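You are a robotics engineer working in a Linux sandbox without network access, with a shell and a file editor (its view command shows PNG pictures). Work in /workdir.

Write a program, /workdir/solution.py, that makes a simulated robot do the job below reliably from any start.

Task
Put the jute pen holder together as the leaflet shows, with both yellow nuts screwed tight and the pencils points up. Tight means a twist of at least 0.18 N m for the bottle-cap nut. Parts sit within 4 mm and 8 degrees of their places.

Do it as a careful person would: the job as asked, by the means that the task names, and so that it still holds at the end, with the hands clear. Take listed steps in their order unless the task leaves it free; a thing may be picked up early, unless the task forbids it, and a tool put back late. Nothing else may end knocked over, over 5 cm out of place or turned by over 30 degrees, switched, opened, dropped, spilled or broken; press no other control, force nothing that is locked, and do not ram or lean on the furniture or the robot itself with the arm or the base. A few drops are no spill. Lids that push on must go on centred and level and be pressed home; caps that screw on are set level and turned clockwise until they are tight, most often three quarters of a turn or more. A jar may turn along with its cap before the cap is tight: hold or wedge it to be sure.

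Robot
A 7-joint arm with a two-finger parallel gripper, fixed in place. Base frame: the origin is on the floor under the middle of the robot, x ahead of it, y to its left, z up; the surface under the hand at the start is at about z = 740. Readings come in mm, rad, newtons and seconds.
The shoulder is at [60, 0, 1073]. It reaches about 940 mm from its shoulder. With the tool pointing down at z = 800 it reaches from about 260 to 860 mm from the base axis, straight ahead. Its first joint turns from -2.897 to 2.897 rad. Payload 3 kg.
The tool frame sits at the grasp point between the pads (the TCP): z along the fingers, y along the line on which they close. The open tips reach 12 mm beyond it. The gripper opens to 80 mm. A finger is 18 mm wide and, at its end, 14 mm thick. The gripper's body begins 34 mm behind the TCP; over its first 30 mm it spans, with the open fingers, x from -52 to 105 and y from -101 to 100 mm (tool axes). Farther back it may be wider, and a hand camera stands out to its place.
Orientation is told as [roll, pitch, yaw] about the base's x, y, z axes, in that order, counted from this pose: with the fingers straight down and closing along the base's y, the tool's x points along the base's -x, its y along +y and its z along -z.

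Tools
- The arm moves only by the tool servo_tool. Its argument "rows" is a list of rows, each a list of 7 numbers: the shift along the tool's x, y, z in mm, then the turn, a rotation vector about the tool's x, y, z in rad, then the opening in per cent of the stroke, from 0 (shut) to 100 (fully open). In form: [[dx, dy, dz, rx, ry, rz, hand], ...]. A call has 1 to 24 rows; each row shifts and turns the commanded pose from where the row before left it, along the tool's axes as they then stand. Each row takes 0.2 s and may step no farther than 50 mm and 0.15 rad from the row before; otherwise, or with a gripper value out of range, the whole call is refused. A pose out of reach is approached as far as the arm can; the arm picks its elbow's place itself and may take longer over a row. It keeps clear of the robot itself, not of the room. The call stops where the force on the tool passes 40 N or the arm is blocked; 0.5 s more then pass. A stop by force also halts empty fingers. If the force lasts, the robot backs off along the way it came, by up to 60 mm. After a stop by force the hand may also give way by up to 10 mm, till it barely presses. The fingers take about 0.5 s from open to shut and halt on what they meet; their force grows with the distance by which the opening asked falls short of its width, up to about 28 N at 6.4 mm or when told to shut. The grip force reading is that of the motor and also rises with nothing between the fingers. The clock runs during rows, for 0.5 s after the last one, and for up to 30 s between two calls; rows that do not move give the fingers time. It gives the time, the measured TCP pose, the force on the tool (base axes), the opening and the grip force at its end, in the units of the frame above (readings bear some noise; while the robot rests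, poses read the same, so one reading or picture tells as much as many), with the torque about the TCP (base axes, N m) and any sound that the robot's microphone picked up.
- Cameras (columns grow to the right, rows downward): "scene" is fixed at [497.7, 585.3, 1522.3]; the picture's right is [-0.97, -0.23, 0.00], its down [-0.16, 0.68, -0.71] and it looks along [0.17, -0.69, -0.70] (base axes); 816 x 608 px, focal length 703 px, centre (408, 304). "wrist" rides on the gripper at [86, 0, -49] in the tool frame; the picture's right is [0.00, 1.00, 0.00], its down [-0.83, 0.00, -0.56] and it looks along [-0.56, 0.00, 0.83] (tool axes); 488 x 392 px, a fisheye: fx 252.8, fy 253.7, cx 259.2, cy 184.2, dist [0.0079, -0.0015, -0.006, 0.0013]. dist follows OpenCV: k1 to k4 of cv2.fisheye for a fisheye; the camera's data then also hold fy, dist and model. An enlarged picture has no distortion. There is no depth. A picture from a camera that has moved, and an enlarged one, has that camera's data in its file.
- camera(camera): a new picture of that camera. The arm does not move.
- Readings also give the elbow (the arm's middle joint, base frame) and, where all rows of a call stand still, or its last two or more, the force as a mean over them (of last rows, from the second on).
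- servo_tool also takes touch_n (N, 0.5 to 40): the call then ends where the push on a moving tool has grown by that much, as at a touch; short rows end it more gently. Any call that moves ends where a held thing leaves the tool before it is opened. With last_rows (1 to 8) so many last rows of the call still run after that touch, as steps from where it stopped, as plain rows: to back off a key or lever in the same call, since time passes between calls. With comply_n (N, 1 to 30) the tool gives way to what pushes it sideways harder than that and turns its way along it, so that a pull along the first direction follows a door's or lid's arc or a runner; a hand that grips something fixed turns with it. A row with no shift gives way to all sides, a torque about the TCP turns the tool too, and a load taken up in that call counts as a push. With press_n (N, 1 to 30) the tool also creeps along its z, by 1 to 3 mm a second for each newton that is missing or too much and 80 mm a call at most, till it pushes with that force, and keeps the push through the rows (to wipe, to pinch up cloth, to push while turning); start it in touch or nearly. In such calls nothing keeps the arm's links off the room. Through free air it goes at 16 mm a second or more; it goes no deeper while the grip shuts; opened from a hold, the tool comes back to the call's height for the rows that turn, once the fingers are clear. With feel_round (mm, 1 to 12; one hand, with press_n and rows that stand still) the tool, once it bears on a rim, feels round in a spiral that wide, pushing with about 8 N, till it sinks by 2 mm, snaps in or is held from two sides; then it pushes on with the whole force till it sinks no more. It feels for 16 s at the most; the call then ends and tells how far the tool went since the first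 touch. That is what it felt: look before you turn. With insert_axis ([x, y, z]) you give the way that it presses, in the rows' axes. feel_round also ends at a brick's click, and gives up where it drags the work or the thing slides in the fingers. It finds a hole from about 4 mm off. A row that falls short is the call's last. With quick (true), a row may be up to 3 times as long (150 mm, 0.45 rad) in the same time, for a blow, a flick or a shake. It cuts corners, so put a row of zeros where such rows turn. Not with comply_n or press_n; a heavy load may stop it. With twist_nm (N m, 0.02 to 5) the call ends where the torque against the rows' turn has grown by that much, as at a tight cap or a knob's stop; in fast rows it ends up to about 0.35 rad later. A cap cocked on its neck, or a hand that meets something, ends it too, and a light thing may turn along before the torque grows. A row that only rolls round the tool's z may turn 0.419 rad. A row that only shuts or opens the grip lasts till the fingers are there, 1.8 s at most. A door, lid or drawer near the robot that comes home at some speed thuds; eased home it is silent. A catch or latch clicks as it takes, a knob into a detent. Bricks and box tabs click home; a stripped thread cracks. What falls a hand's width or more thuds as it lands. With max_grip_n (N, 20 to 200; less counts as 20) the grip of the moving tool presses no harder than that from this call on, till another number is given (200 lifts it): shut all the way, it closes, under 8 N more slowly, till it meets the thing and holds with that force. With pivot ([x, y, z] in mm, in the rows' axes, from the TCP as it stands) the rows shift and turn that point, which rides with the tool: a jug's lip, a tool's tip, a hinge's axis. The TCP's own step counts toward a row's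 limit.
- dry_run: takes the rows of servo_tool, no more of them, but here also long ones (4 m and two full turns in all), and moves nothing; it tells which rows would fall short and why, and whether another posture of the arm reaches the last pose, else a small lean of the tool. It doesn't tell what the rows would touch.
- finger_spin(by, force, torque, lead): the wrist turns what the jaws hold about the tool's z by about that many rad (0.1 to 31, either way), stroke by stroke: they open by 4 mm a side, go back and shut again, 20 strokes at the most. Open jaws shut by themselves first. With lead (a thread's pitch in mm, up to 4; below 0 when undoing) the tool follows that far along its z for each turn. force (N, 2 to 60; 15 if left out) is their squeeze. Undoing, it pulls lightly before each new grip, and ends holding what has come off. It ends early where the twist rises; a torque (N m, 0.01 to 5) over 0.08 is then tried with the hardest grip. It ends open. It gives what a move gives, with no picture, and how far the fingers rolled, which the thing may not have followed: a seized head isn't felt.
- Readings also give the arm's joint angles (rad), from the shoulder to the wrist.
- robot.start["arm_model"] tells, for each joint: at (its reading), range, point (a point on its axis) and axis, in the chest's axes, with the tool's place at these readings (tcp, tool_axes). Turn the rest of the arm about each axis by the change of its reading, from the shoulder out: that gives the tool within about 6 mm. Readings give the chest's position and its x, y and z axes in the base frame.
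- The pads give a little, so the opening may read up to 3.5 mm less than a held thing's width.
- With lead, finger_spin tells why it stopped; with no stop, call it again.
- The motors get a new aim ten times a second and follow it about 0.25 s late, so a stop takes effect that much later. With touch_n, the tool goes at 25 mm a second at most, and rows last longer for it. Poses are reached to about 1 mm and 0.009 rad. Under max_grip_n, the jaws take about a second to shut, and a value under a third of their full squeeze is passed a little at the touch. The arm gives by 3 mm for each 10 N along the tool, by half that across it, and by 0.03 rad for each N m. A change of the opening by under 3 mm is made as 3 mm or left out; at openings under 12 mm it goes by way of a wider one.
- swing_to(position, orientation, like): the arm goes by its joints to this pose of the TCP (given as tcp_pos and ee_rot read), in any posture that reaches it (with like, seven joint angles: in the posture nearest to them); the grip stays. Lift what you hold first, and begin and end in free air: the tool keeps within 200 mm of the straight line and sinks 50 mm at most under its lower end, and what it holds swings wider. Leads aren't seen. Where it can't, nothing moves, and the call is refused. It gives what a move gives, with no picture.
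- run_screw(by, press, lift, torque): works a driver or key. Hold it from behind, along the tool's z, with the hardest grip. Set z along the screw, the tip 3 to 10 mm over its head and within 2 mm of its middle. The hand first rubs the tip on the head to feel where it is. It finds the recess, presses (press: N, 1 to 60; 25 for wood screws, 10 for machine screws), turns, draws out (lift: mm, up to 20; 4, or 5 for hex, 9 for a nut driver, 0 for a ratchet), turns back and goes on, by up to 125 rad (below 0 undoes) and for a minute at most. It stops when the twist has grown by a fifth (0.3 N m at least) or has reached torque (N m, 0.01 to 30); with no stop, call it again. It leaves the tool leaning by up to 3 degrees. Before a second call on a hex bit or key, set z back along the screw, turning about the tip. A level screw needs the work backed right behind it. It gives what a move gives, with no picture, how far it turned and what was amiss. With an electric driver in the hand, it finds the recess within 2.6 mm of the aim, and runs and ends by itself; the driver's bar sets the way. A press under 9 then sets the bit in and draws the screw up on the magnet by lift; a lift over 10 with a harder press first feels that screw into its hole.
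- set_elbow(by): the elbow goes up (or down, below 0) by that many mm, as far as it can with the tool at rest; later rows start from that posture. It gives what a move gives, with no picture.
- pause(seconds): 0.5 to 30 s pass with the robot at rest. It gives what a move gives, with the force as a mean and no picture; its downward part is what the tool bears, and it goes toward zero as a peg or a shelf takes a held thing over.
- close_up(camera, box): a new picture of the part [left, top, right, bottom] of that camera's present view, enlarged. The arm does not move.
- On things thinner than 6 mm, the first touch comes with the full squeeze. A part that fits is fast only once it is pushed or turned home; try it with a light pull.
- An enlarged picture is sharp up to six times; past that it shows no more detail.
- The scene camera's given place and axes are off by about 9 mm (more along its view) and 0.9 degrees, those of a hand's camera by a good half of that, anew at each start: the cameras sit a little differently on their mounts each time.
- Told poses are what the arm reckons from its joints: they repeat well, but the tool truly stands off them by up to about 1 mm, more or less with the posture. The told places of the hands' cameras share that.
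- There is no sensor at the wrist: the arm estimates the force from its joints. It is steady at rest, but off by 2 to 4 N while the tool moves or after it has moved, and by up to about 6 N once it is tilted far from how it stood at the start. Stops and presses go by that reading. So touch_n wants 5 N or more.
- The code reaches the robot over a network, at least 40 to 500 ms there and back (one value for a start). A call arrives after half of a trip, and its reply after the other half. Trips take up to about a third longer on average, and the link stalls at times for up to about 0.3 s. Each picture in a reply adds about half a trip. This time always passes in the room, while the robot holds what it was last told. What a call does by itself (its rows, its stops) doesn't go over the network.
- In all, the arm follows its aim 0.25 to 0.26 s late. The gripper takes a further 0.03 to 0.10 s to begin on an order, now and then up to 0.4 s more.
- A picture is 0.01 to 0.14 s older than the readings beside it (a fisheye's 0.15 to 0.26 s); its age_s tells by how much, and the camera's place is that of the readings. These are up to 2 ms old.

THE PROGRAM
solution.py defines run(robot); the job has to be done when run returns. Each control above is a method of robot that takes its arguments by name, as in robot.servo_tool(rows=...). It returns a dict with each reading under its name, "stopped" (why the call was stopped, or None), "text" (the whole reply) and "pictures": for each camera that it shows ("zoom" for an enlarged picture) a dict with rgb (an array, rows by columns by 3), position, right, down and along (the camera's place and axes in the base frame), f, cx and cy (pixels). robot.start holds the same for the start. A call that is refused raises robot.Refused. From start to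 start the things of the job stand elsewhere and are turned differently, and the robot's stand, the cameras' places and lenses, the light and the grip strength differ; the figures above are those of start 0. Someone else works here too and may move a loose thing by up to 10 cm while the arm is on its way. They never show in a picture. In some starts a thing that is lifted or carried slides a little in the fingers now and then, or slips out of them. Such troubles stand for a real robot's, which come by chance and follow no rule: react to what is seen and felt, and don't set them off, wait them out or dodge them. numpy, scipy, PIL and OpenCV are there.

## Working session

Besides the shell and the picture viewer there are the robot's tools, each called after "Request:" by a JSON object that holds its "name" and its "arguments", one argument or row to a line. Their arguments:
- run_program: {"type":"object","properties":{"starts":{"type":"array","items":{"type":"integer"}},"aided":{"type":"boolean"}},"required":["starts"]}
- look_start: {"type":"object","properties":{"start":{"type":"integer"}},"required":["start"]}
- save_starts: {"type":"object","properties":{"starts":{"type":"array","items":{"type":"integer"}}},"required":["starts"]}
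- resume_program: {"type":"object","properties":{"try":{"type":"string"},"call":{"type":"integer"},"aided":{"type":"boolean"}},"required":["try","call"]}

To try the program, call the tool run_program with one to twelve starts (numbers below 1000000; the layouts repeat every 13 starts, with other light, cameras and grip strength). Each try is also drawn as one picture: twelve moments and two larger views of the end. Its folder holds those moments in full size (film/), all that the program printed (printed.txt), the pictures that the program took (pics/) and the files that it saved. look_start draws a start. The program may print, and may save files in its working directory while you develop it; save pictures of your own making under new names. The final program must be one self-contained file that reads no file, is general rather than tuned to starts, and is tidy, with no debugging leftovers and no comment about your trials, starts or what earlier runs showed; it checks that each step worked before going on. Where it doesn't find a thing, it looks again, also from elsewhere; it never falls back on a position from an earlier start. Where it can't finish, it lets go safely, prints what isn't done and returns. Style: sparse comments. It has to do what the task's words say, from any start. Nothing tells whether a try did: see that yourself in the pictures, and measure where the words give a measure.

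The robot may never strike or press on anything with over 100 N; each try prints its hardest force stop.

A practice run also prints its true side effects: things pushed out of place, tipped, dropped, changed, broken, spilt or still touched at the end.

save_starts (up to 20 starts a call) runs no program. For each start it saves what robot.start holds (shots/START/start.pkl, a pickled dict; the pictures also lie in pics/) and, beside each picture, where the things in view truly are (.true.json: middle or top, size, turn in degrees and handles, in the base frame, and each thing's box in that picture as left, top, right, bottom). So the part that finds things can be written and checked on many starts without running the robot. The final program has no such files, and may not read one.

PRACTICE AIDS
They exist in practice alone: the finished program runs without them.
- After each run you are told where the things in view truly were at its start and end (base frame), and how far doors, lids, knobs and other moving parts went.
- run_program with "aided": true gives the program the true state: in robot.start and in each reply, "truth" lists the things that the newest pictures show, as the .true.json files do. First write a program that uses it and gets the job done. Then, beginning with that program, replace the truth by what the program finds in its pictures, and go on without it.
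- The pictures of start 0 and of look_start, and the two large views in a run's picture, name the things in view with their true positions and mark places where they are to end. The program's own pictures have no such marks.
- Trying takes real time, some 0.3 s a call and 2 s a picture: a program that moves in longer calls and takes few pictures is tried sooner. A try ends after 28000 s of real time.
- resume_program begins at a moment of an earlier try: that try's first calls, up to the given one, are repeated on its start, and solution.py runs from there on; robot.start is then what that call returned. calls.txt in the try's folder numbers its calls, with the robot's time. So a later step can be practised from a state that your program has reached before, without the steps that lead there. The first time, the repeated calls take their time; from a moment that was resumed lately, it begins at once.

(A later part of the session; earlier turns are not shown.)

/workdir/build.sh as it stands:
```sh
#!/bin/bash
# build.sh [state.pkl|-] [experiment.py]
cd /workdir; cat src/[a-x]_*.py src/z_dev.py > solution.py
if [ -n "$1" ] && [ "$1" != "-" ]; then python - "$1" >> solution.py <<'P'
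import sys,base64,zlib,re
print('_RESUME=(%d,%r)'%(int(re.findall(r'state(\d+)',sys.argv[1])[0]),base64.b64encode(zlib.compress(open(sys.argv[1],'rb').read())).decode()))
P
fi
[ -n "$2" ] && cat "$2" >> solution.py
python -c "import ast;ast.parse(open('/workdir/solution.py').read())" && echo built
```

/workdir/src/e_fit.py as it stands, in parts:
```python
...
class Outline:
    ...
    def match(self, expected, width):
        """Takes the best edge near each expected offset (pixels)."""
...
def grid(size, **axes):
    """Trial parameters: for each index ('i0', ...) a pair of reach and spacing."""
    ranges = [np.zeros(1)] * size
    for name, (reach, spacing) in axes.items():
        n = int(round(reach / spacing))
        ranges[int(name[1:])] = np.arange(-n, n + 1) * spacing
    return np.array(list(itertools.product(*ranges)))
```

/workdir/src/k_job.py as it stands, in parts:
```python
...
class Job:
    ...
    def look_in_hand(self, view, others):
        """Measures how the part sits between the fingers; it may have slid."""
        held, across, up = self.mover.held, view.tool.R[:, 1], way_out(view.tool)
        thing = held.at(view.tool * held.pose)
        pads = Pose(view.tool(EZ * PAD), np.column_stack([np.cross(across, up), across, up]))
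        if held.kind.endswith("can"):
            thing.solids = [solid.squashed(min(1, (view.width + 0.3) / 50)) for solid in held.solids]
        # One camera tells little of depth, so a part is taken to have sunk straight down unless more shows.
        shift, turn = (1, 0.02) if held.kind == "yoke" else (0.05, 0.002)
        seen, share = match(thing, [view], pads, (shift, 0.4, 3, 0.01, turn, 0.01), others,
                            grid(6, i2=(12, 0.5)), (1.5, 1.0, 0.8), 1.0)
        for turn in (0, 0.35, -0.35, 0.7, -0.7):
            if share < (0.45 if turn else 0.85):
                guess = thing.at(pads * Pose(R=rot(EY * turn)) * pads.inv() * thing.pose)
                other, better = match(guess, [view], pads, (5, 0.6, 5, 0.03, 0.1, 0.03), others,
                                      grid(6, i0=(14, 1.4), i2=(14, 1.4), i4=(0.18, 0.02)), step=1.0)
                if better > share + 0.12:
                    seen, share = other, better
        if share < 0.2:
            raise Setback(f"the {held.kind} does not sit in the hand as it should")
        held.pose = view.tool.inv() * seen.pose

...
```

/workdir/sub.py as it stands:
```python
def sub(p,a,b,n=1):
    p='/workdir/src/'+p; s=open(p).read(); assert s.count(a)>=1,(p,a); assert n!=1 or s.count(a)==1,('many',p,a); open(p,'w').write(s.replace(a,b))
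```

```bash
cd /workdir && cat src/j_scout.py
```

```text
# ---------------------------------------------------------------- finding things

LYING = rot(EY * 90 * DEG)
KIT = {"yoke": 1, "base": 1, "tall can": 1, "short can": 1, "orange divider": 1, "blue divider": 1,
       "red pencil": 1, "yellow pencil": 1, "blue pencil": 1, "red bangle": 2, "green bangle": 2, "nut": 2, "reel": 2}
# places to look down on, in the frame of the yoke on its cradle
OVERVIEWS = ((20, -300), (-220, -300), (-220, -40), (30, -60), (290, 0), (270, -280))


def rests(kind):
    """How a part may lie over the table's origin, with the turns to try: as laid out, then as fallen."""
    half, full, one = np.arange(0, 180, 6) * DEG, np.arange(0, 360, 8) * DEG, [0.0]
    if kind.endswith("pencil"):
        return [(Pose((-PENCIL / 2, 0, z), LYING), np.arange(0, 180, 4) * DEG) for z in (18, 3.5)]
    if kind.endswith("divider"):
        return [(Pose(EZ * 4), half[::2]), (Pose((0, DIVIDER / 2, 2), rot(EX * 90 * DEG)), full)]
    if kind.endswith("can"):
        return [(Pose(), one), (Pose((-(TALL if kind == "tall can" else SHORT) / 2, 0, 25), LYING), full)]
    return {"yoke": [(Pose(EZ * 16), half), (Pose(), half)], "base": [(Pose(), full)],
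            "reel": [(Pose(), one), (Pose((-REEL / 2, 0, 13.5), LYING), half[::2])],
            "nut": [(Pose(), one), (Pose((-NUT / 2, 0, 15), LYING), half[::2])]}.get(kind, [(Pose(), one)])


def middle(thing):
    points = np.vstack([solid.cloud for solid in thing.solids if solid.paint])
    return thing.pose((points.min(0) + points.max(0)) / 2)


def pointed(thing, view):
    """How much lighter than its surroundings the place of a pencil's cone is."""
    if not thing.kind.endswith("pencil"):
        return 0
    cone = thing.pose([(0, 0, z) for z in (118.5, 120.5, 122.5, 124.5)])
    side = unit(np.cross(thing.pose.R[:, 2], cone[0] - view.camera.p))
    left, centre, right = (view.sample(view.project(cone + side * k)[None]).mean() + 10 for k in (-7, 0, 7))
    return np.clip(np.log(2 * centre / (left + right)), -0.15, 0.15)


def match(thing, views, frame, sigma, others, trials=None, reaches=(2.5, 1.2, 0.8), step=1.5):
    """The thing shifted and turned about a frame to fit the views, and how much of its outline fits."""
    relative = frame.inv() * thing.pose
    sights = [Sight(view, thing, lambda x, view=view: (view.camera, frame.nudged(x) * relative),
                    [view.hand, *others], step) for view in views]
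    x, share = fit(sights, sigma, trials, reaches)
    return thing.at(frame.nudged(x) * relative), share


class Scout:
    """Finds the parts and keeps the world up to date."""

    def __init__(self, arm, eyes, mover, world):
        self.arm, self.eyes, self.mover, self.world = arm, eyes, mover, world
        self.frame = None
        self.sure = 0.55

    def settle(self, thing, views, reach, *without, height=0.7, extra=()):
        """Fits a resting thing within reach (mm) of where it is thought to be."""
        centre = middle(thing)
        turns = thing.pose.lean > 0.3 or thing.kind in ("base", "yoke") or thing.kind.endswith("divider")
        turn = reach / np.linalg.norm(thing.points() - centre, axis=1).max() * 0.7 if turns else 1e-4
        trials = grid(6, i0=(reach, reach / 8), i1=(reach, reach / 8), i5=(turn * turns, turn / 5))
        fine = views[0].dist is None
        return match(thing, views, Pose(centre), (reach, reach, height, 1e-3, 1e-3, turn),
                     [*self.world.around(centre, thing, *without), *extra], trials,
                     (2.5, 1.2, 0.8) if fine else (4, 3), 1.5 if fine and thing.kind != "base" else 3)

    def overview(self, spot):
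        """A wide picture from well above the leaflet."""
        kin = self.arm.kin
        for tilt in (-20, -8, 4, 16):
            pose = self.eyes.looking_at(spot, tool_axes(kin.azimuth(spot), tilt * DEG), 400)
            pose = pose.up(max(0, self.world.table + 295 - pose.p[2]))
            if kin.slack(pose) > 15 and kin.posture(pose) is not None:
                self.mover.travel(pose, opening=80)
                return [self.eyes.wide()]
        return []

    def first_sight(self):
        """Roughly where the yoke is, from the first pictures or else from a look round."""
        kin, table = self.arm.kin, self.world.table
        pictures = self.arm.robot.start["pictures"]
        scene = View(pictures["scene"])
        scene.clear = np.ones(scene.rgb.shape[:2], bool)
        views = [scene, self.eyes.wrist(pictures["wrist"])]
        heading = kin.azimuth(self.arm.pose.p)
        for turn in (0, 35, -35, 70, -70, 0):
            found = [Chart([view], table, kin.shoulder, 950).find(part("yoke", Pose(EZ * 16)), np.arange(18) * 10 * DEG, 1)[0]
                     for view in views]
            score, pose = max(found, key=lambda pair: pair[0], default=(0, None))
            if score > 0.25:
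                return pose
            views = self.overview(flat(*kin.shoulder[:2], table, heading + turn * DEG)(EX * 480))
        raise Setback("the kit is not to be seen")

    def set_frame(self, yoke):
        frame = flat(*yoke.p[:2], self.world.table, yoke.yaw)
        self.frame = frame.turned(np.pi, frame.p) if frame.inv()(self.arm.kin.shoulder)[1] > 0 else frame
        self.world.middle = self.frame((0, -230, 0))

    def calibrate_on_fingers(self, views):
        eyes = self.eyes
        eyes.correction, _ = fit([self.finger_sight(view) for view in views], [5, 5, 5, 0.003, 0.003, 0.003],
                                 grid(6, i0=(9, 0.75), i1=(9, 0.75), i2=(9, 1.5)), (1.5, 0.8))

    @staticmethod
    def finger_sight(view):
        return Sight(view, Thing("fingers", fingers(view.width, True), view.tool),
                     lambda x: (view.told.nudged(x[:6]), view.tool), step=1.0)

    def finger_views(self, opening):
        self.arm.grip(opening)
        return [self.eyes.zoom(self.arm.pose((0, side * (opening / 2 + 7), 2)), 17) for side in SIDES]

    def calibrate_on_base(self, finger_views):
        """The camera's mounting and the table's height, from the base as seen from all sides."""
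        world, base, views = self.world, self.world.base, []
        for turn, tilt in ((0, -20), (0, 18), (70, 0), (-70, 0), (160, 0)):
            self.mover.vantage(base.pose([(u, 0, 25) for u in (-100, 0, 100)]), 245, turn, tilt, base)
            views += [self.eyes.zoom(base.pose((u, 0, 25)), 80) for u in (-65, 65)]
        sights = [Sight(view, base, lambda x, view=view: (view.told.nudged(x[:6]), base.pose.nudged(x[6:])),
                        [view.hand, *world.around(base.pose.p, base)], 3) for view in views]
        sigma = [5, 5, 5, 0.012, 0.012, 0.012, 10, 10, 10, 1e-3, 1e-3, 0.05]
        x, _ = fit(sights, sigma, None, (8, 5, 2.5), np.r_[self.eyes.correction, np.zeros(6)])
        x, share = fit(sights + [self.finger_sight(view) for view in finger_views], sigma, None, (1.5, 1, 0.8), x)
        if share < 0.5:
            raise Setback("the base does not look the same from all sides")
        self.eyes.correction = x[:6]
        world.table += x[8]

    def chart(self, views, centre, reach, *without):
        chart = Chart(views, self.world.table, centre, reach)
        for thing in self.world.things(*without):
            if thing.solids[0].paint:
                chart.explain(thing)
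        return chart

    def candidates(self, chart, kind, ways, near, count):
        """Where things of a kind may be, with their merits, the likeliest first."""
        found = []
        spent = [middle(thing) for thing in self.world.things() if thing.kind == kind]
        for rest, yaws in ways:
            for score, pose in chart.find(part(kind, rest), yaws, count):
                if score > 0.15:
                    thing, share = self.settle(part(kind, pose), chart.views, 12, height=0.01)
                    centre = middle(thing)
                    if kind == "base" or all(np.linalg.norm((centre - p)[:2]) > 20 for p in spent):
                        found.append((score + share - np.linalg.norm(centre - near) / 1500, thing))
        return sorted(found, key=lambda pair: -pair[0])

    def take_stock(self, views, kinds):
        """Fills the world with the likeliest things of these kinds."""
        world = self.world
        world.base, world.loose, world.fixed = None, [], []
        chart = self.chart(views, self.frame((0, -120, 0)), 560)
        for kind in kinds:
            for _ in range(KIT[kind]):
                found = self.candidates(chart, kind, rests(kind)[:1], self.frame.p, 3)
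                if found and found[0][0] > 0.3:
                    thing = found[0][1]
                    chart.explain(thing)
                    if kind == "base":
                        world.base = thing
                    else:
                        world.loose.append(thing)
                    if kind == "yoke":
                        self.set_frame(thing.pose)
                        world.fixed = [part("cradle", self.frame), self.find_leaflet(views)]
                        chart.explain(world.fixed[-1])
        if not world.base or not world.fixed:
            raise Setback("the base or the yoke is not to be seen")
        self.map_table(chart)

    def find_leaflet(self, views):
        guess = self.frame * Pose((0, 100, 0))
        return match(part("leaflet", guess), views, guess, (80, 80, 0.01, 1e-3, 1e-3, 0.3), [],
                     grid(6, i0=(72, 6), i1=(45, 3), i5=(0.24, 0.015)), (8, 4, 3), 5)[0]

    def map_table(self, chart):
        """The wall at the table's far side, the bare wood, and whatever else lies there."""
        world, frame = self.world, self.frame
        wood, seen = chart.layer("wood", 0)
        places = np.stack([chart.x, chart.y, np.full(wood.shape, world.table)], -1)
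        u, v, _ = np.moveaxis(frame.inv()(places), -1, 0)
        side = -np.sign(frame.inv()(self.arm.kin.shoulder)[0])

        def edge(outward, band):
            for reach in range(300, 560, 4):
                strip = band & (np.abs(outward - reach - 12) < 12) & (seen > 0.5)
                if strip.sum() > 50 and wood[strip].mean() < 0.15:
                    return reach
            return 560

        far, front = edge(side * u, np.abs(v + 170) < 170), edge(-v, np.abs(u) < 250)
        world.walls = [Thing("wall", [box((side * (far + 20), side * (far + 60)), (-600, 500), (0, 600))], frame)]
        top = (side * u < far - 10) & (-v < front - 10) & (v < 220) & (seen > 0.5)
        odd = ndimage.binary_opening(top & ((wood < 0.25) | (chart.layer("beech", 24)[0] > 0.4)), iterations=2)
        odd = places[odd][::3]
        world.clutter = odd[np.min([thing.distance(odd) for thing in world.things()], 0) > 16, :2]
        world.bare = places[ndimage.binary_erosion(top, iterations=20) & (wood > 0.5)][::17, :2]

    def examine_racks(self):
        """A closer look at the pencils and the dividers, which also tells where their racks are."""
        world = self.world
        for name, rack, turn in (("pencil", "pencil rack", 0), ("divider", "divider rack", -35)):
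            things = [thing for thing in world.loose if thing.kind.endswith(name)]
            if things:
                points = np.vstack([thing.points()[::40] for thing in things])
                self.mover.vantage(points, 230, turn, 0, *things)
                view = self.eyes.zoom(points, 25)
                for thing in things:
                    thing.pose = self.recognise(thing, view, 12)[0].pose
                centre = np.mean([thing.pose(EZ * 64.5 * (name == "pencil")) for thing in things], 0)
                world.fixed.append(part(rack, flat(*centre[:2], world.table, self.frame.yaw)))

    def recognise(self, thing, view, reach):
        """Fits a loose thing in a close-up; a long one may lie either way round."""
        poses = [thing.pose]
        if thing.pose.lean > 0.3:
            poses = [thing.pose.turned(turn, middle(thing)).moved(thing.pose.R[:, 2] * shift)
                     for turn in TWOFOLD for shift in (0, -14, 14)]
        seen, share = max((self.settle(thing.at(pose), [view], reach, thing) for pose in poses),
                          key=lambda pair: pair[1] + pointed(pair[0], view))
        for angle in ROUND[::6] if share < 0.75 else ():
            guess = seen.at(thing.pose.moved(rot(EZ * angle) @ EX * 2 * reach))
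            other, better = self.settle(guess, [view], reach, thing)
            if better > share + 0.1:
                seen, share = other, better
        return seen, share

    def confirm(self, guesses):
        """Goes to look at a place closely; takes the guess that fits best into the world, if one fits."""
        world, points = self.world, guesses[0].points()[::20]
        world.loose.append(guesses[0])
        try:
            self.mover.vantage(points, 190, 0, 0, guesses[0])
        except Setback:
            return False
        finally:
            world.loose.pop()
        view = self.eyes.zoom(points, 28)
        seen, share = max((self.recognise(guess, view, 14) for guess in guesses), key=lambda pair: pair[1])
        if share > self.sure:
            world.loose.append(seen)
            places = np.column_stack([world.clutter, np.full(len(world.clutter), world.table)])
            world.clutter = world.clutter[seen.distance(places) > 16]
        return share > self.sure

    def search(self, kind, near):
        """Looks for a missing part from more and more places."""
        near = np.r_[near[:2], self.world.table]
        spots = sorted((self.frame((u, v, 0)) for u, v in OVERVIEWS), key=lambda spot: np.linalg.norm(spot - near))
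        views, tried = [], []
        for spot in (near, *spots):
            views += self.overview(spot)
            if not views:
                continue
            chart = self.chart(views[-3:], spot, 330)
            found = [thing for merit, thing in self.candidates(chart, kind, rests(kind), near, 3) if merit > 0.45]
            for centre in map(middle, found[:3]):
                if all(np.linalg.norm(centre - other) > 15 for other in tried):
                    tried.append(centre)
                    if self.confirm([thing for thing in found if np.linalg.norm(middle(thing) - centre) < 45]):
                        return
        raise Setback(f"the {kind} is not to be found")

    def find_base(self):
        world = self.world
        views = self.overview(world.base.pose.p)
        chart = self.chart(views, world.base.pose.p, 280, world.base, *world.fitted)
        found = views and self.candidates(chart, "base", rests("base"), world.base.pose.p, 2)
        if not found:
            raise Setback("the base is not to be found")
        world.move_base(found[0][1].pose)
        points = world.base.points()[::100]
        self.mover.vantage(points, 245, 0, 0, world.base, *world.fitted)
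        self.locate_base(self.eyes.zoom(points, 20), 14)

    def locate_base(self, view, reach, *extra):
        """Refines the base's place; tells whether it was seen."""
        seen, share = self.settle(self.world.base, [view], reach, extra=extra)
        if share > 0.35:
            self.world.move_base(flat(*seen.pose.p[:2], self.world.table, seen.pose.yaw))
        return share > 0.35

    def survey(self):
        world, eyes = self.world, self.eyes
        self.set_frame(self.first_sight())
        views = [view for u, v in OVERVIEWS for view in self.overview(self.frame((u, v, 0)))]
        gains = white_balance(views)
        eyes.gains = eyes.gains * gains
        for view in views:
            view.rgb *= gains
        finger_views = self.finger_views(80) + self.finger_views(30)
        self.calibrate_on_fingers(finger_views)
        self.take_stock([eyes.correct(view) for view in views], list(KIT)[:4])
        self.calibrate_on_base(finger_views)
        self.take_stock([eyes.correct(view) for view in views], KIT)
        self.examine_racks()
```

```bash
cd /workdir && python - <<'P'
from sub import sub
sub('k_job.py','''        # One camera tells little of depth, so a part is taken to have sunk straight down unless more shows.
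        shift, turn = (1, 0.02) if held.kind == "yoke" else (0.05, 0.002)
        seen, share = match(thing, [view], pads, (shift, 0.4, 3, 0.01, turn, 0.01), others,
                            grid(6, i2=(12, 0.5)), (1.5, 1.0, 0.8), 1.0)
''','''        if held.kind == "yoke":
            seen, share = match(thing, [view], pads, (2, 0.4, 2, 0.015, 0.05, 0.015), others,
                                grid(6, i0=(9, 1), i2=(9, 1), i4=(0.18, 0.02)), step=1.0)
        else:
            # One camera tells little of depth, so a part is taken to have sunk straight down unless more shows.
            seen, share = match(thing, [view], pads, (0.05, 0.4, 3, 0.01, 0.002, 0.01), others,
                                grid(6, i2=(12, 0.5)), (1.5, 1.0, 0.8), 1.0)
''')
P
./build.sh - ; cat sub.py; tail -5 runs/017_start0/printed.txt; ls runs/017_start0 | head -20
```

```text
built
def sub(p,a,b,n=1):
    p='/workdir/src/'+p; s=open(p).read(); assert s.count(a)>=1,(p,a); assert n!=1 or s.count(a)==1,('many',p,a); open(p,'w').write(s.replace(a,b))
Trying to fit the tall can: the grip missed.
Trying to fit the nut: the nut does not pass the base.
Trying to fit the nut: the nut does not pass the base.
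calls 806 clock 1646.5 left 0 setbacks 3
calls.txt
f0057.jpg
f0061.jpg
f0065.jpg
f0075.jpg
f0077.jpg
f0081.jpg
f0086.jpg
f0091.jpg
f0098.jpg
f0108.jpg
f0110.jpg
f0114.jpg
f0119.jpg
f0123.jpg
f0133.jpg
f0135.jpg
f0139.jpg
f0145.jpg
f0150.jpg
```

View /workdir/start0/pics/000_scene.png

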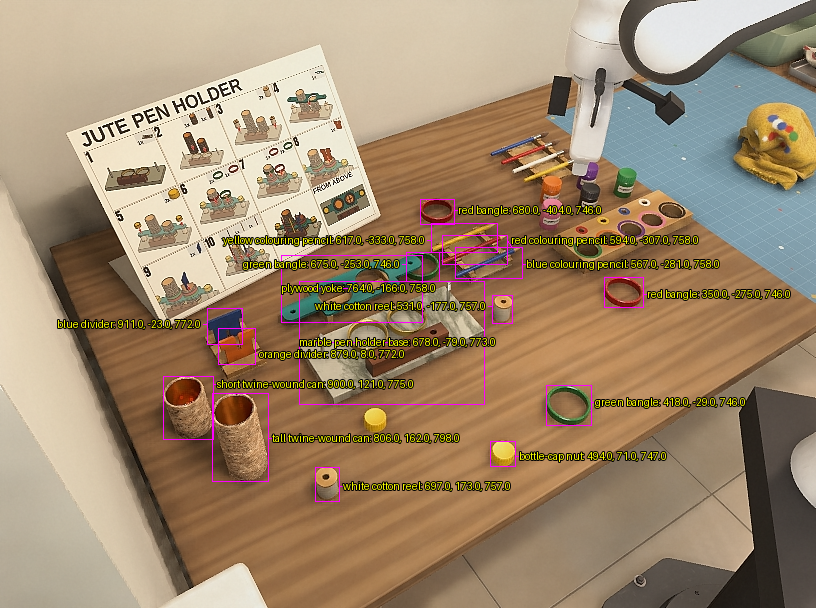

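Request:
{"name": "run_program", "arguments": {
  "starts": [1,12,4,2,5,7],
  "aided": true
}}

```text
start 1: the program ran to its end; ended at 1023 s after 654 calls; force stops 0; side effects: none; picture: runs/018_start1/film.png
truly, at the start (base frame, mm): marble pen holder base middle [281.0, -543.0, 773.0], turned 176.0 degrees; tall twine-wound can middle [551.0, -402.0, 798.0], turned 43.0 degrees; short twine-wound can middle [478.0, -555.0, 775.0], turned -91.0 degrees; white cotton reel middle [353.0, -367.0, 757.0], turned 56.0 degrees; white cotton reel middle [553.0, -591.0, 757.0], turned 168.0 degrees; plywood yoke middle [278.0, -686.0, 758.0], turned 178.0 degrees; red bangle middle [113.0, -444.0, 746.0], turned -2.0 degrees; green bangle middle [68.0, -548.0, 746.0], turned 11.0 degrees; green bangle middle [-15.0, -701.0, 746.0], turned -96.0 degrees; red bangle middle [129.0, -315.0, 746.0], turned 60.0 degrees; orange divider middle [485.0, -658.0, 772.0], turned 178.0 degrees; blue divider middle [483.0, -702.0, 772.0], turned 178.0 degrees; red colouring pencil middle [60.0, -653.0, 758.0], turned 88.0 degrees; yellow colouring pencil middle [59.0, -688.0, 758.0], turned -92.0 degrees; blue colouring pencil middle [62.0, -616.0, 758.0], turned -92.0 degrees; bottle-cap nut middle [264.0, -408.0, 747.0], turned 65.0 degrees
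truly, at the end (base frame, mm): marble pen holder base middle [281.0, -544.0, 773.0], turned 176.0 degrees; tall twine-wound can middle [313.0, -561.0, 816.0], turned 18.0 degrees; short twine-wound can middle [247.0, -557.0, 793.0], turned -114.0 degrees; white cotton reel middle [175.0, -553.0, 775.0], turned -176.0 degrees; plywood yoke middle [280.0, -560.0, 794.0], turned 176.0 degrees; red bangle middle [247.0, -558.0, 815.0], turned -66.0 degrees; green bangle middle [246.0, -558.0, 803.0], turned -34.0 degrees; green bangle middle [312.0, -561.0, 815.0], turned 1.0 degrees; red bangle middle [314.0, -562.0, 803.0], turned 77.0 degrees; orange divider middle [247.0, -557.0, 816.0], turned 176.0 degrees; blue divider middle [247.0, -557.0, 816.0], turned -94.0 degrees; red colouring pencil middle [325.0, -506.0, 828.0], turned -61.0 degrees; yellow colouring pencil middle [284.0, -503.0, 828.0], turned -31.0 degrees; blue colouring pencil middle [243.0, -504.0, 829.0], turned -30.0 degrees; bottle-cap nut middle [175.0, -553.0, 804.0], turned 45.0 degrees; bottle-cap nut middle [385.0, -566.0, 804.0], turned 72.0 degrees
calls 654 clock 1022.5 left 0 setbacks 0

start 12: the program ran to its end; ended at 116 s after 66 calls; force stops 0; side effects: none; picture: runs/018_start12/film.png
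truly, at the start (base frame, mm): marble pen holder base middle [534.0, 326.0, 773.0], turned -84.0 degrees; tall twine-wound can middle [434.0, 558.0, 798.0], turned -88.0 degrees; short twine-wound can middle [532.0, 551.0, 775.0], turned -34.0 degrees; white cotton reel middle [301.0, 450.0, 757.0], turned -87.0 degrees; white cotton reel middle [316.0, 539.0, 757.0], turned 3.0 degrees; plywood yoke middle [678.0, 336.0, 758.0], turned -87.0 degrees; red bangle middle [464.0, 84.0, 746.0], turned -85.0 degrees; green bangle middle [360.0, 181.0, 746.0], turned 138.0 degrees; green bangle middle [323.0, 71.0, 746.0], turned 148.0 degrees; red bangle middle [554.0, 128.0, 746.0], turned -120.0 degrees; orange divider middle [629.0, 539.0, 772.0], turned -87.0 degrees; blue divider middle [673.0, 541.0, 772.0], turned -87.0 degrees; red colouring pencil middle [667.0, 116.0, 758.0], turned -177.0 degrees; yellow colouring pencil middle [701.0, 118.0, 758.0], turned 3.0 degrees; blue colouring pencil middle [629.0, 114.0, 758.0], turned 3.0 degrees; bottle-cap nut middle [665.0, 643.0, 747.0], turned -3.0 degrees
truly, at the end (base frame, mm): marble pen holder base middle [534.0, 326.0, 773.0], turned -84.0 degrees; tall twine-wound can middle [434.0, 558.0, 798.0], turned -88.0 degrees; short twine-wound can middle [483.0, 487.0, 775.0], turned -41.0 degrees; white cotton reel middle [301.0, 450.0, 757.0], turned -87.0 degrees; white cotton reel middle [316.0, 539.0, 757.0], turned 3.0 degrees; plywood yoke middle [678.0, 336.0, 758.0], turned -87.0 degrees; red bangle middle [464.0, 84.0, 746.0], turned -85.0 degrees; green bangle middle [360.0, 181.0, 746.0], turned 138.0 degrees; green bangle middle [323.0, 71.0, 746.0], turned 148.0 degrees; red bangle middle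 [554.0, 128.0, 746.0], turned -120.0 degrees; orange divider middle [629.0, 539.0, 772.0], turned -87.0 degrees; blue divider middle [673.0, 541.0, 772.0], turned -87.0 degrees; red colouring pencil middle [667.0, 116.0, 758.0], turned -177.0 degrees; yellow colouring pencil middle [701.0, 118.0, 758.0], turned 3.0 degrees; blue colouring pencil middle [629.0, 114.0, 758.0], turned 3.0 degrees; bottle-cap nut middle [665.0, 643.0, 747.0], turned -3.0 degrees
e 2065, in g
    r = f(self, *a, **k)
  File "solution.py", line 1398, in candidates
    for score, pose in chart.find(part(kind, rest), yaws, count):
                       ~~~~~~~~~~^^^^^^^^^^^^^^^^^^^^^^^^^^^^^^^
  File "solution.py", line 860, in find
    best[better], turn[better] = score[better], yaw
                                 ~~~~~^^^^^^^^
TypeError: 'int' object is not subscriptable

calls 66 clock 116.1 left 18 setbacks 0

start 4: the program ran to its end; ended at 1176 s after 709 calls; force stops 0; side effects: none; picture: runs/018_start4/film.png
truly, at the start (base frame, mm): marble pen holder base middle [488.0, 563.0, 773.0], turned -55.0 degrees; tall twine-wound can middle [261.0, 650.0, 798.0], turned -169.0 degrees; short twine-wound can middle [348.0, 542.0, 775.0], turned -25.0 degrees; white cotton reel middle [283.0, 441.0, 757.0], turned 63.0 degrees; white cotton reel middle [341.0, 744.0, 757.0], turned -2.0 degrees; plywood yoke middle [588.0, 630.0, 758.0], turned -52.0 degrees; red bangle middle [372.0, 332.0, 746.0], turned -95.0 degrees; green bangle middle [455.0, 266.0, 746.0], turned -116.0 degrees; green bangle middle [589.0, 413.0, 746.0], turned 35.0 degrees; red bangle middle [628.0, 328.0, 746.0], turned -116.0 degrees; orange divider middle [432.0, 769.0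, 772.0], turned -52.0 degrees; blue divider middle [467.0, 796.0, 772.0], turned -52.0 degrees; red colouring pencil middle [704.0, 442.0, 758.0], turned -142.0 degrees; yellow colouring pencil middle [731.0, 463.0, 758.0], turned 38.0 degrees; blue colouring pencil middle [674.0, 419.0, 758.0], turned 38.0 degrees; bottle-cap nut middle [185.0, 744.0, 747.0], turned -125.0 degrees
truly, at the end (base frame, mm): marble pen holder base middle [486.0, 564.0, 773.0], turned -55.0 degrees; tall twine-wound can middle [480.0, 601.0, 816.0], turned 176.0 degrees; short twine-wound can middle [518.0, 546.0, 793.0], turned -29.0 degrees; white cotton reel middle [439.0, 658.0, 775.0], turned -31.0 degrees; white cotton reel middle [559.0, 487.0, 775.0], turned 2.0 degrees; plywood yoke middle [498.0, 573.0, 794.0], turned -55.0 degrees; red bangle middle [479.0, 600.0, 803.0], turned -90.0 degrees; green bangle middle [518.0, 547.0, 803.0], turned -161.0 degrees; green bangle middle [480.0, 600.0, 815.0], turned -61.0 degrees; red bangle middle [519.0, 545.0, 815.0], turned -52.0 degrees; orange divider middle [518.0, 545.0, 816.0], turned -55.0 degrees; blue divider middle [518.0, 544.0, 816.0], turned 35.0 degrees; red colouring pencil middle [429.0, 574.0, 828.0], turned 56.0 degrees; yellow colouring pencil middle [452.0, 540.0, 828.0], turned 20.0 degrees; blue colouring pencil middle [477.0, 506.0, 829.0], turned 86.0 degrees; bottle-cap nut middle [439.0, 659.0, 804.0], turned 107.0 degrees
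calls 709 clock 1175.7 left 0 setbacks 0

start 2: the program ran to its end; ended at 812 s after 482 calls; force stops 0; side effects: none; picture: runs/018_start2/film.png
truly, at the start (base frame, mm): marble pen holder base middle [613.0, 289.0, 773.0], turned -101.0 degrees; tall twine-wound can middle [613.0, 502.0, 798.0], turned -72.0 degrees; short twine-wound can middle [371.0, 407.0, 775.0], turned 125.0 degrees; white cotton reel middle [591.0, 583.0, 757.0], turned -76.0 degrees; white cotton reel middle [758.0, 528.0, 757.0], turned 46.0 degrees; plywood yoke middle [729.0, 244.0, 758.0], turned -95.0 degrees; red bangle middle [524.0, -23.0, 746.0], turned -152.0 degrees; green bangle middle [406.0, -7.0, 746.0], turned -159.0 degrees; green bangle middle [404.0, 96.0, 746.0], turned 97.0 degrees; red bangle middle [535.0, 76.0, 746.0], turned 17.0 degrees; orange divider middle [711.0, 452.0, 772.0], turned -95.0 degrees; blue divider middle [755.0, 448.0, 772.0], turned -95.0 degrees; red colouring pencil middle [685.0, 28.0, 758.0], turned 175.0 degrees; yellow colouring pencil middle [720.0, 25.0, 758.0], turned -5.0 degrees; blue colouring pencil middle [648.0, 31.0, 758.0], turned -5.0 degrees; bottle-cap nut middle [479.0, 210.0, 747.0], turned -11.0 degrees
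truly, at the end (base frame, mm): marble pen holder base middle [613.0, 289.0, 773.0], turned -101.0 degrees; tall twine-wound can middle [636.0, 319.0, 816.0], turned -84.0 degrees; short twine-wound can middle [622.0, 253.0, 793.0], turned 105.0 degrees; white cotton reel middle [591.0, 583.0, 757.0], turned -76.0 degrees; white cotton reel middle [758.0, 528.0, 757.0], turned 46.0 degrees; plywood yoke middle [729.0, 244.0, 758.0], turned -95.0 degrees; red bangle middle [524.0, -23.0, 746.0], turned -152.0 degrees; green bangle middle [406.0, -7.0, 746.0], turned -159.0 degrees; green bangle middle [404.0, 96.0, 746.0], turned 97.0 degrees; red bangle middle [535.0, 76.0, 746.0], turned 17.0 degrees; orange divider middle [711.0, 452.0, 772.0], turned -95.0 degrees; blue divider middle [755.0, 448.0, 772.0], turned -95.0 degrees; red colouring pencil middle [685.0, 28.0, 758.0], turned 175.0 degrees; yellow colouring pencil middle [720.0, 25.0, 758.0], turned -5.0 degrees; blue colouring pencil middle [648.0, 31.0, 758.0], turned -5.0 degrees; bottle-cap nut middle [479.0, 210.0, 747.0], turned -11.0 degrees
Trying to fit the reel: the reel is not to be found.
Trying to fit the reel: the reel is not to be found.
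Trying to fit the reel: the reel is not to be found.
Trying to fit the reel: the reel is not to be found.
Trying to fit the reel: the reel is not to be found.
Trying to fit the reel: the reel is not to be found.
Trying to fit the reel: the reel is not to be found.
in g
    r = f(self, *a, **k)
  File "solution.py", line 1520, in search
    raise Setback(f"the {kind} is not to be found")
          ~~~~~~~^^^^^^^^^^^^^^^^^^^^^^^^^^^^^^^^^^
  File "solution.py", line 2141, in _sb
    if _S[n] > 7 or _S["clock"] > 2700: raise KeyboardInterrupt("dev abort")
                                        ^^^^^^^^^^^^^^^^^^^^^^^^^^^^^^^^^^^^
KeyboardInterrupt: dev abort

calls 482 clock 811.4 left 16 setbacks 8

start 5: the program ran to its end; ended at 1111 s after 683 calls; force stops 0; side effects: none; picture: runs/018_start5/film.png
truly, at the start (base frame, mm): marble pen holder base middle [603.0, -232.0, 773.0], turned -136.0 degrees; tall twine-wound can middle [848.0, -15.0, 798.0], turned -98.0 degrees; short twine-wound can middle [656.0, 87.0, 775.0], turned -57.0 degrees; white cotton reel middle [949.0, -65.0, 757.0], turned -70.0 degrees; white cotton reel middle [612.0, -93.0, 757.0], turned 159.0 degrees; plywood yoke middle [737.0, -311.0, 758.0], turned -135.0 degrees; red bangle middle [277.0, -283.0, 746.0], turned -78.0 degrees; green bangle middle [418.0, -378.0, 746.0], turned -87.0 degrees; green bangle middle [411.0, -197.0, 746.0], turned 157.0 degrees; red bangle middle [636.0, -410.0, 746.0], turned 23.0 degrees; orange divider middle [857.0, -141.0, 772.0], turned -135.0 degrees; blue divider middle [888.0, -172.0, 772.0], turned -135.0 degrees; red colouring pencil middle [565.0, -449.0, 758.0], turned 135.0 degrees; yellow colouring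 pencil middle [589.0, -473.0, 758.0], turned -45.0 degrees; blue colouring pencil middle [538.0, -422.0, 758.0], turned -45.0 degrees; bottle-cap nut middle [704.0, 13.0, 747.0], turned -31.0 degrees
truly, at the end (base frame, mm): marble pen holder base middle [603.0, -231.0, 773.0], turned -136.0 degrees; tall twine-wound can middle [638.0, -219.0, 816.0], turned -113.0 degrees; short twine-wound can middle [591.0, -265.0, 793.0], turned -94.0 degrees; white cotton reel middle [538.0, -315.0, 775.0], turned 109.0 degrees; white cotton reel middle [688.0, -169.0, 775.0], turned -148.0 degrees; plywood yoke middle [615.0, -243.0, 794.0], turned -136.0 degrees; red bangle middle [638.0, -218.0, 803.0], turned -43.0 degrees; green bangle middle [638.0, -220.0, 815.0], turned -44.0 degrees; green bangle middle [591.0, -264.0, 803.0], turned 91.0 degrees; red bangle middle [591.0, -264.0, 815.0], turned -134.0 degrees; orange divider middle [592.0, -265.0, 816.0], turned -136.0 degrees; blue divider middle [592.0, -264.0, 816.0], turned -46.0 degrees; red colouring pencil middle [603.0, -172.0, 828.0], turned -49.0 degrees; yellow colouring pencil middle [573.0, -201.0, 828.0], turned 77.0 degrees; blue colouring pencil middle [543.0, -231.0, 829.0], turned 13.0 degrees; bottle-cap nut middle [689.0, -169.0, 804.0], turned -76.0 degrees
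Trying to tighten the nut: the nut is not down on the yoke.
calls 683 clock 1111.4 left 0 setbacks 1

start 7: the program ran to its end; ended at 304 s after 178 calls; force stops 0; side effects: none; picture: runs/018_start7/film.png
truly, at the start (base frame, mm): marble pen holder base middle [531.0, 382.0, 773.0], turned -106.0 degrees; tall twine-wound can middle [620.0, 639.0, 798.0], turned -77.0 degrees; short twine-wound can middle [499.0, 581.0, 775.0], turned -118.0 degrees; white cotton reel middle [349.0, 494.0, 757.0], turned 67.0 degrees; white cotton reel middle [706.0, 609.0, 757.0], turned -147.0 degrees; plywood yoke middle [682.0, 325.0, 758.0], turned -94.0 degrees; red bangle middle [673.0, 217.0, 746.0], turned -72.0 degrees; green bangle middle [731.0, 22.0, 746.0], turned -91.0 degrees; green bangle middle [314.0, 57.0, 746.0], turned 83.0 degrees; red bangle middle [488.0, 158.0, 746.0], turned 93.0 degrees; orange divider middle [659.0, 532.0, 772.0], turned -94.0 degrees; blue divider middle [703.0, 529.0, 772.0], turned -94.0 degrees; red colouring pencil middle [644.0, 108.0, 758.0], turned 176.0 degrees; yellow colouring pencil middle [678.0, 105.0, 758.0], turned -4.0 degrees; blue colouring pencil middle [606.0, 110.0, 758.0], turned -4.0 degrees; bottle-cap nut middle [377.0, 386.0, 747.0], turned 40.0 degrees
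truly, at the end (base frame, mm): marble pen holder base middle [531.0, 382.0, 773.0], turned -106.0 degrees; tall twine-wound can middle [556.0, 408.0, 816.0], turned -86.0 degrees; short twine-wound can middle [537.0, 346.0, 793.0], turned -136.0 degrees; white cotton reel middle [575.0, 478.0, 775.0], turned 40.0 degrees; white cotton reel middle [419.0, 548.0, 754.0], turned -17.0 degrees; plywood yoke middle [682.0, 325.0, 758.0], turned -94.0 degrees; red bangle middle [673.0, 217.0, 746.0], turned -72.0 degrees; green bangle middle [731.0, 22.0, 746.0], turned -91.0 degrees; green bangle middle [314.0, 57.0, 746.0], turned 83.0 degrees; red bangle middle [488.0, 158.0, 746.0], turned 93.0 degrees; orange divider middle [659.0, 532.0, 772.0], turned -94.0 degrees; blue divider middle [703.0, 529.0, 772.0], turned -94.0 degrees; red colouring pencil middle [644.0, 108.0, 758.0], turned 176.0 degrees; yellow colouring pencil middle [678.0, 105.0, 758.0], turned -4.0 degrees; blue colouring pencil middle [606.0, 110.0, 758.0], turned -4.0 degrees; bottle-cap nut middle [377.0, 386.0, 747.0], turned 40.0 degrees
Trying to fit the reel: the reel sticks on its way down.
Trying to fit the reel: the way was blocked.
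Trying to fit the reel: the way was blocked.
Trying to fit the reel: the way was blocked.
Trying to fit the reel: the way was blocked.
Trying to fit the reel: the way was blocked.
Trying to fit the reel: the way was blocked.
l
    self.go(goal, step=25)
    ~~~~~~~^^^^^^^^^^^^^^^
  File "solution.py", line 1181, in go
    raise Setback("the way was blocked")
          ~~~~~~~^^^^^^^^^^^^^^^^^^^^^^^
  File "solution.py", line 2141, in _sb
    if _S[n] > 7 or _S["clock"] > 2700: raise KeyboardInterrupt("dev abort")
                                        ^^^^^^^^^^^^^^^^^^^^^^^^^^^^^^^^^^^^
KeyboardInterrupt: dev abort

calls 178 clock 303.9 left 15 setbacks 8
```

```bash
cd /workdir && ls runs | tail -7; for s in 1 12 4 2 5 7; do ls -la --time-style=full-iso runs/018_start$s/film.png; done; tail -40 runs/018_start12/log.txt | cut -c1-260
```

```text
017_start4
018_start1
018_start12
018_start2
018_start4
018_start5
018_start7
-rw-r--r-- 1 agent agent 1466045 1970-01-01 00:00:00.000000000 +0000 runs/018_start1/film.png
-rw-r--r-- 1 agent agent 1624310 1970-01-01 00:00:00.000000000 +0000 runs/018_start12/film.png
-rw-r--r-- 1 agent agent 1445044 1970-01-01 00:00:00.000000000 +0000 runs/018_start4/film.png
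-rw-r--r-- 1 agent agent 1428415 1970-01-01 00:00:00.000000000 +0000 runs/018_start2/film.png
-rw-r--r-- 1 agent agent 1493425 1970-01-01 00:00:00.000000000 +0000 runs/018_start5/film.png
-rw-r--r-- 1 agent agent 1492583 1970-01-01 00:00:00.000000000 +0000 runs/018_start7/film.png
[  57  105.2] STATE surveyed
[  57  105.2]   plan c0.0+0.0 w50 at [ 0.  0. 53.] tilt -0 pick hd 134 roll -0 op 64 rm 8.4 slack 77
[  61  110.5]     fit short can      sh 0.24 d [-7.19 -9.98 -0.05] deg [-0. -0. -0.] 0.1s
[  61  110.5]     fit short can      sh 0.28 d [-5.14  7.63  0.07] deg [-0.  0. -0.] 0.1s
[  61  110.5]     fit short can      sh 0.24 d [ 6.3  -8.7  -0.06] deg [-0. -0. -0.] 0.1s
[  61  110.5]     fit short can      sh 0.23 d [10.03  7.52  0.1 ] deg [-0. -0. -0.] 0.1s
[  61  110.5]     fit short can      sh 0.26 d [  9.07 -10.66  -0.05] deg [0. 0. 0.] 0.1s
[  61  110.5]     fit short can      sh 0.22 d [ 1.78  4.69 -0.06] deg [ 0. -0.  0.] 0.1s
[  61  110.5]     fit short can      sh 0.25 d [-7.45 -7.1   0.13] deg [-0. -0. -0.] 0.1s
[  61  110.5]   SEARCH short can [531.74 551.85 774.83]
[  66  116.1]     fit short can      sh 0.84 d [0.82 0.27 0.  ] deg [ 0. -0. -0.] 0.0s
[  66  116.1]         truth err [-0.44  0.12 -0.52] tilt 0 mine 0.0
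[  66  116.1] , in assemble
    if self.do(self.left[0]):
       ~~~~~~~^^^^^^^^^^^^^^
  File "solution.py", line 2065, in g
    r = f(self, *a, **k)
  File "solution.py", line 1959, in do
    return bool(self.astray) and self.trace(step)
                                 ~~~~~~~~~~^^^^^^
  File "solution.py", line 2065, in g
    r = f(self, *a, **k)
  File "solution.py", line 1900, in trace
    self.scout.search(self.astray.kind, near)
    ~~~~~~~~~~~~~~~~~^^^^^^^^^^^^^^^^^^^^^^^^
  File "solution.py", line 2065, in g
    r = f(self, *a, **k)
  File "solution.py", line 1514, in search
    found = [thing for merit, thing in self.candidates(chart, kind, rests(kind), near, 3) if merit > 0.45]
                                       ~~~~~~~~~~~~~~~^^^^^^^^^^^^^^^^^^^^^^^^^^^^^^^^^^^
  File "solution.py", line 2065, in g
    r = f(self, *a, **k)
  File "solution.py", line 1398, in candidates
    for score, pose in chart.find(part(kind, rest), yaws, count):
                       ~~~~~~~~~~^^^^^^^^^^^^^^^^^^^^^^^^^^^^^^^
  File "solution.py", line 860, in find
    best[better], turn[better] = score[better], yaw
                                 ~~~~~^^^^^^^^
TypeError: 'int' object is not subscriptable
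```

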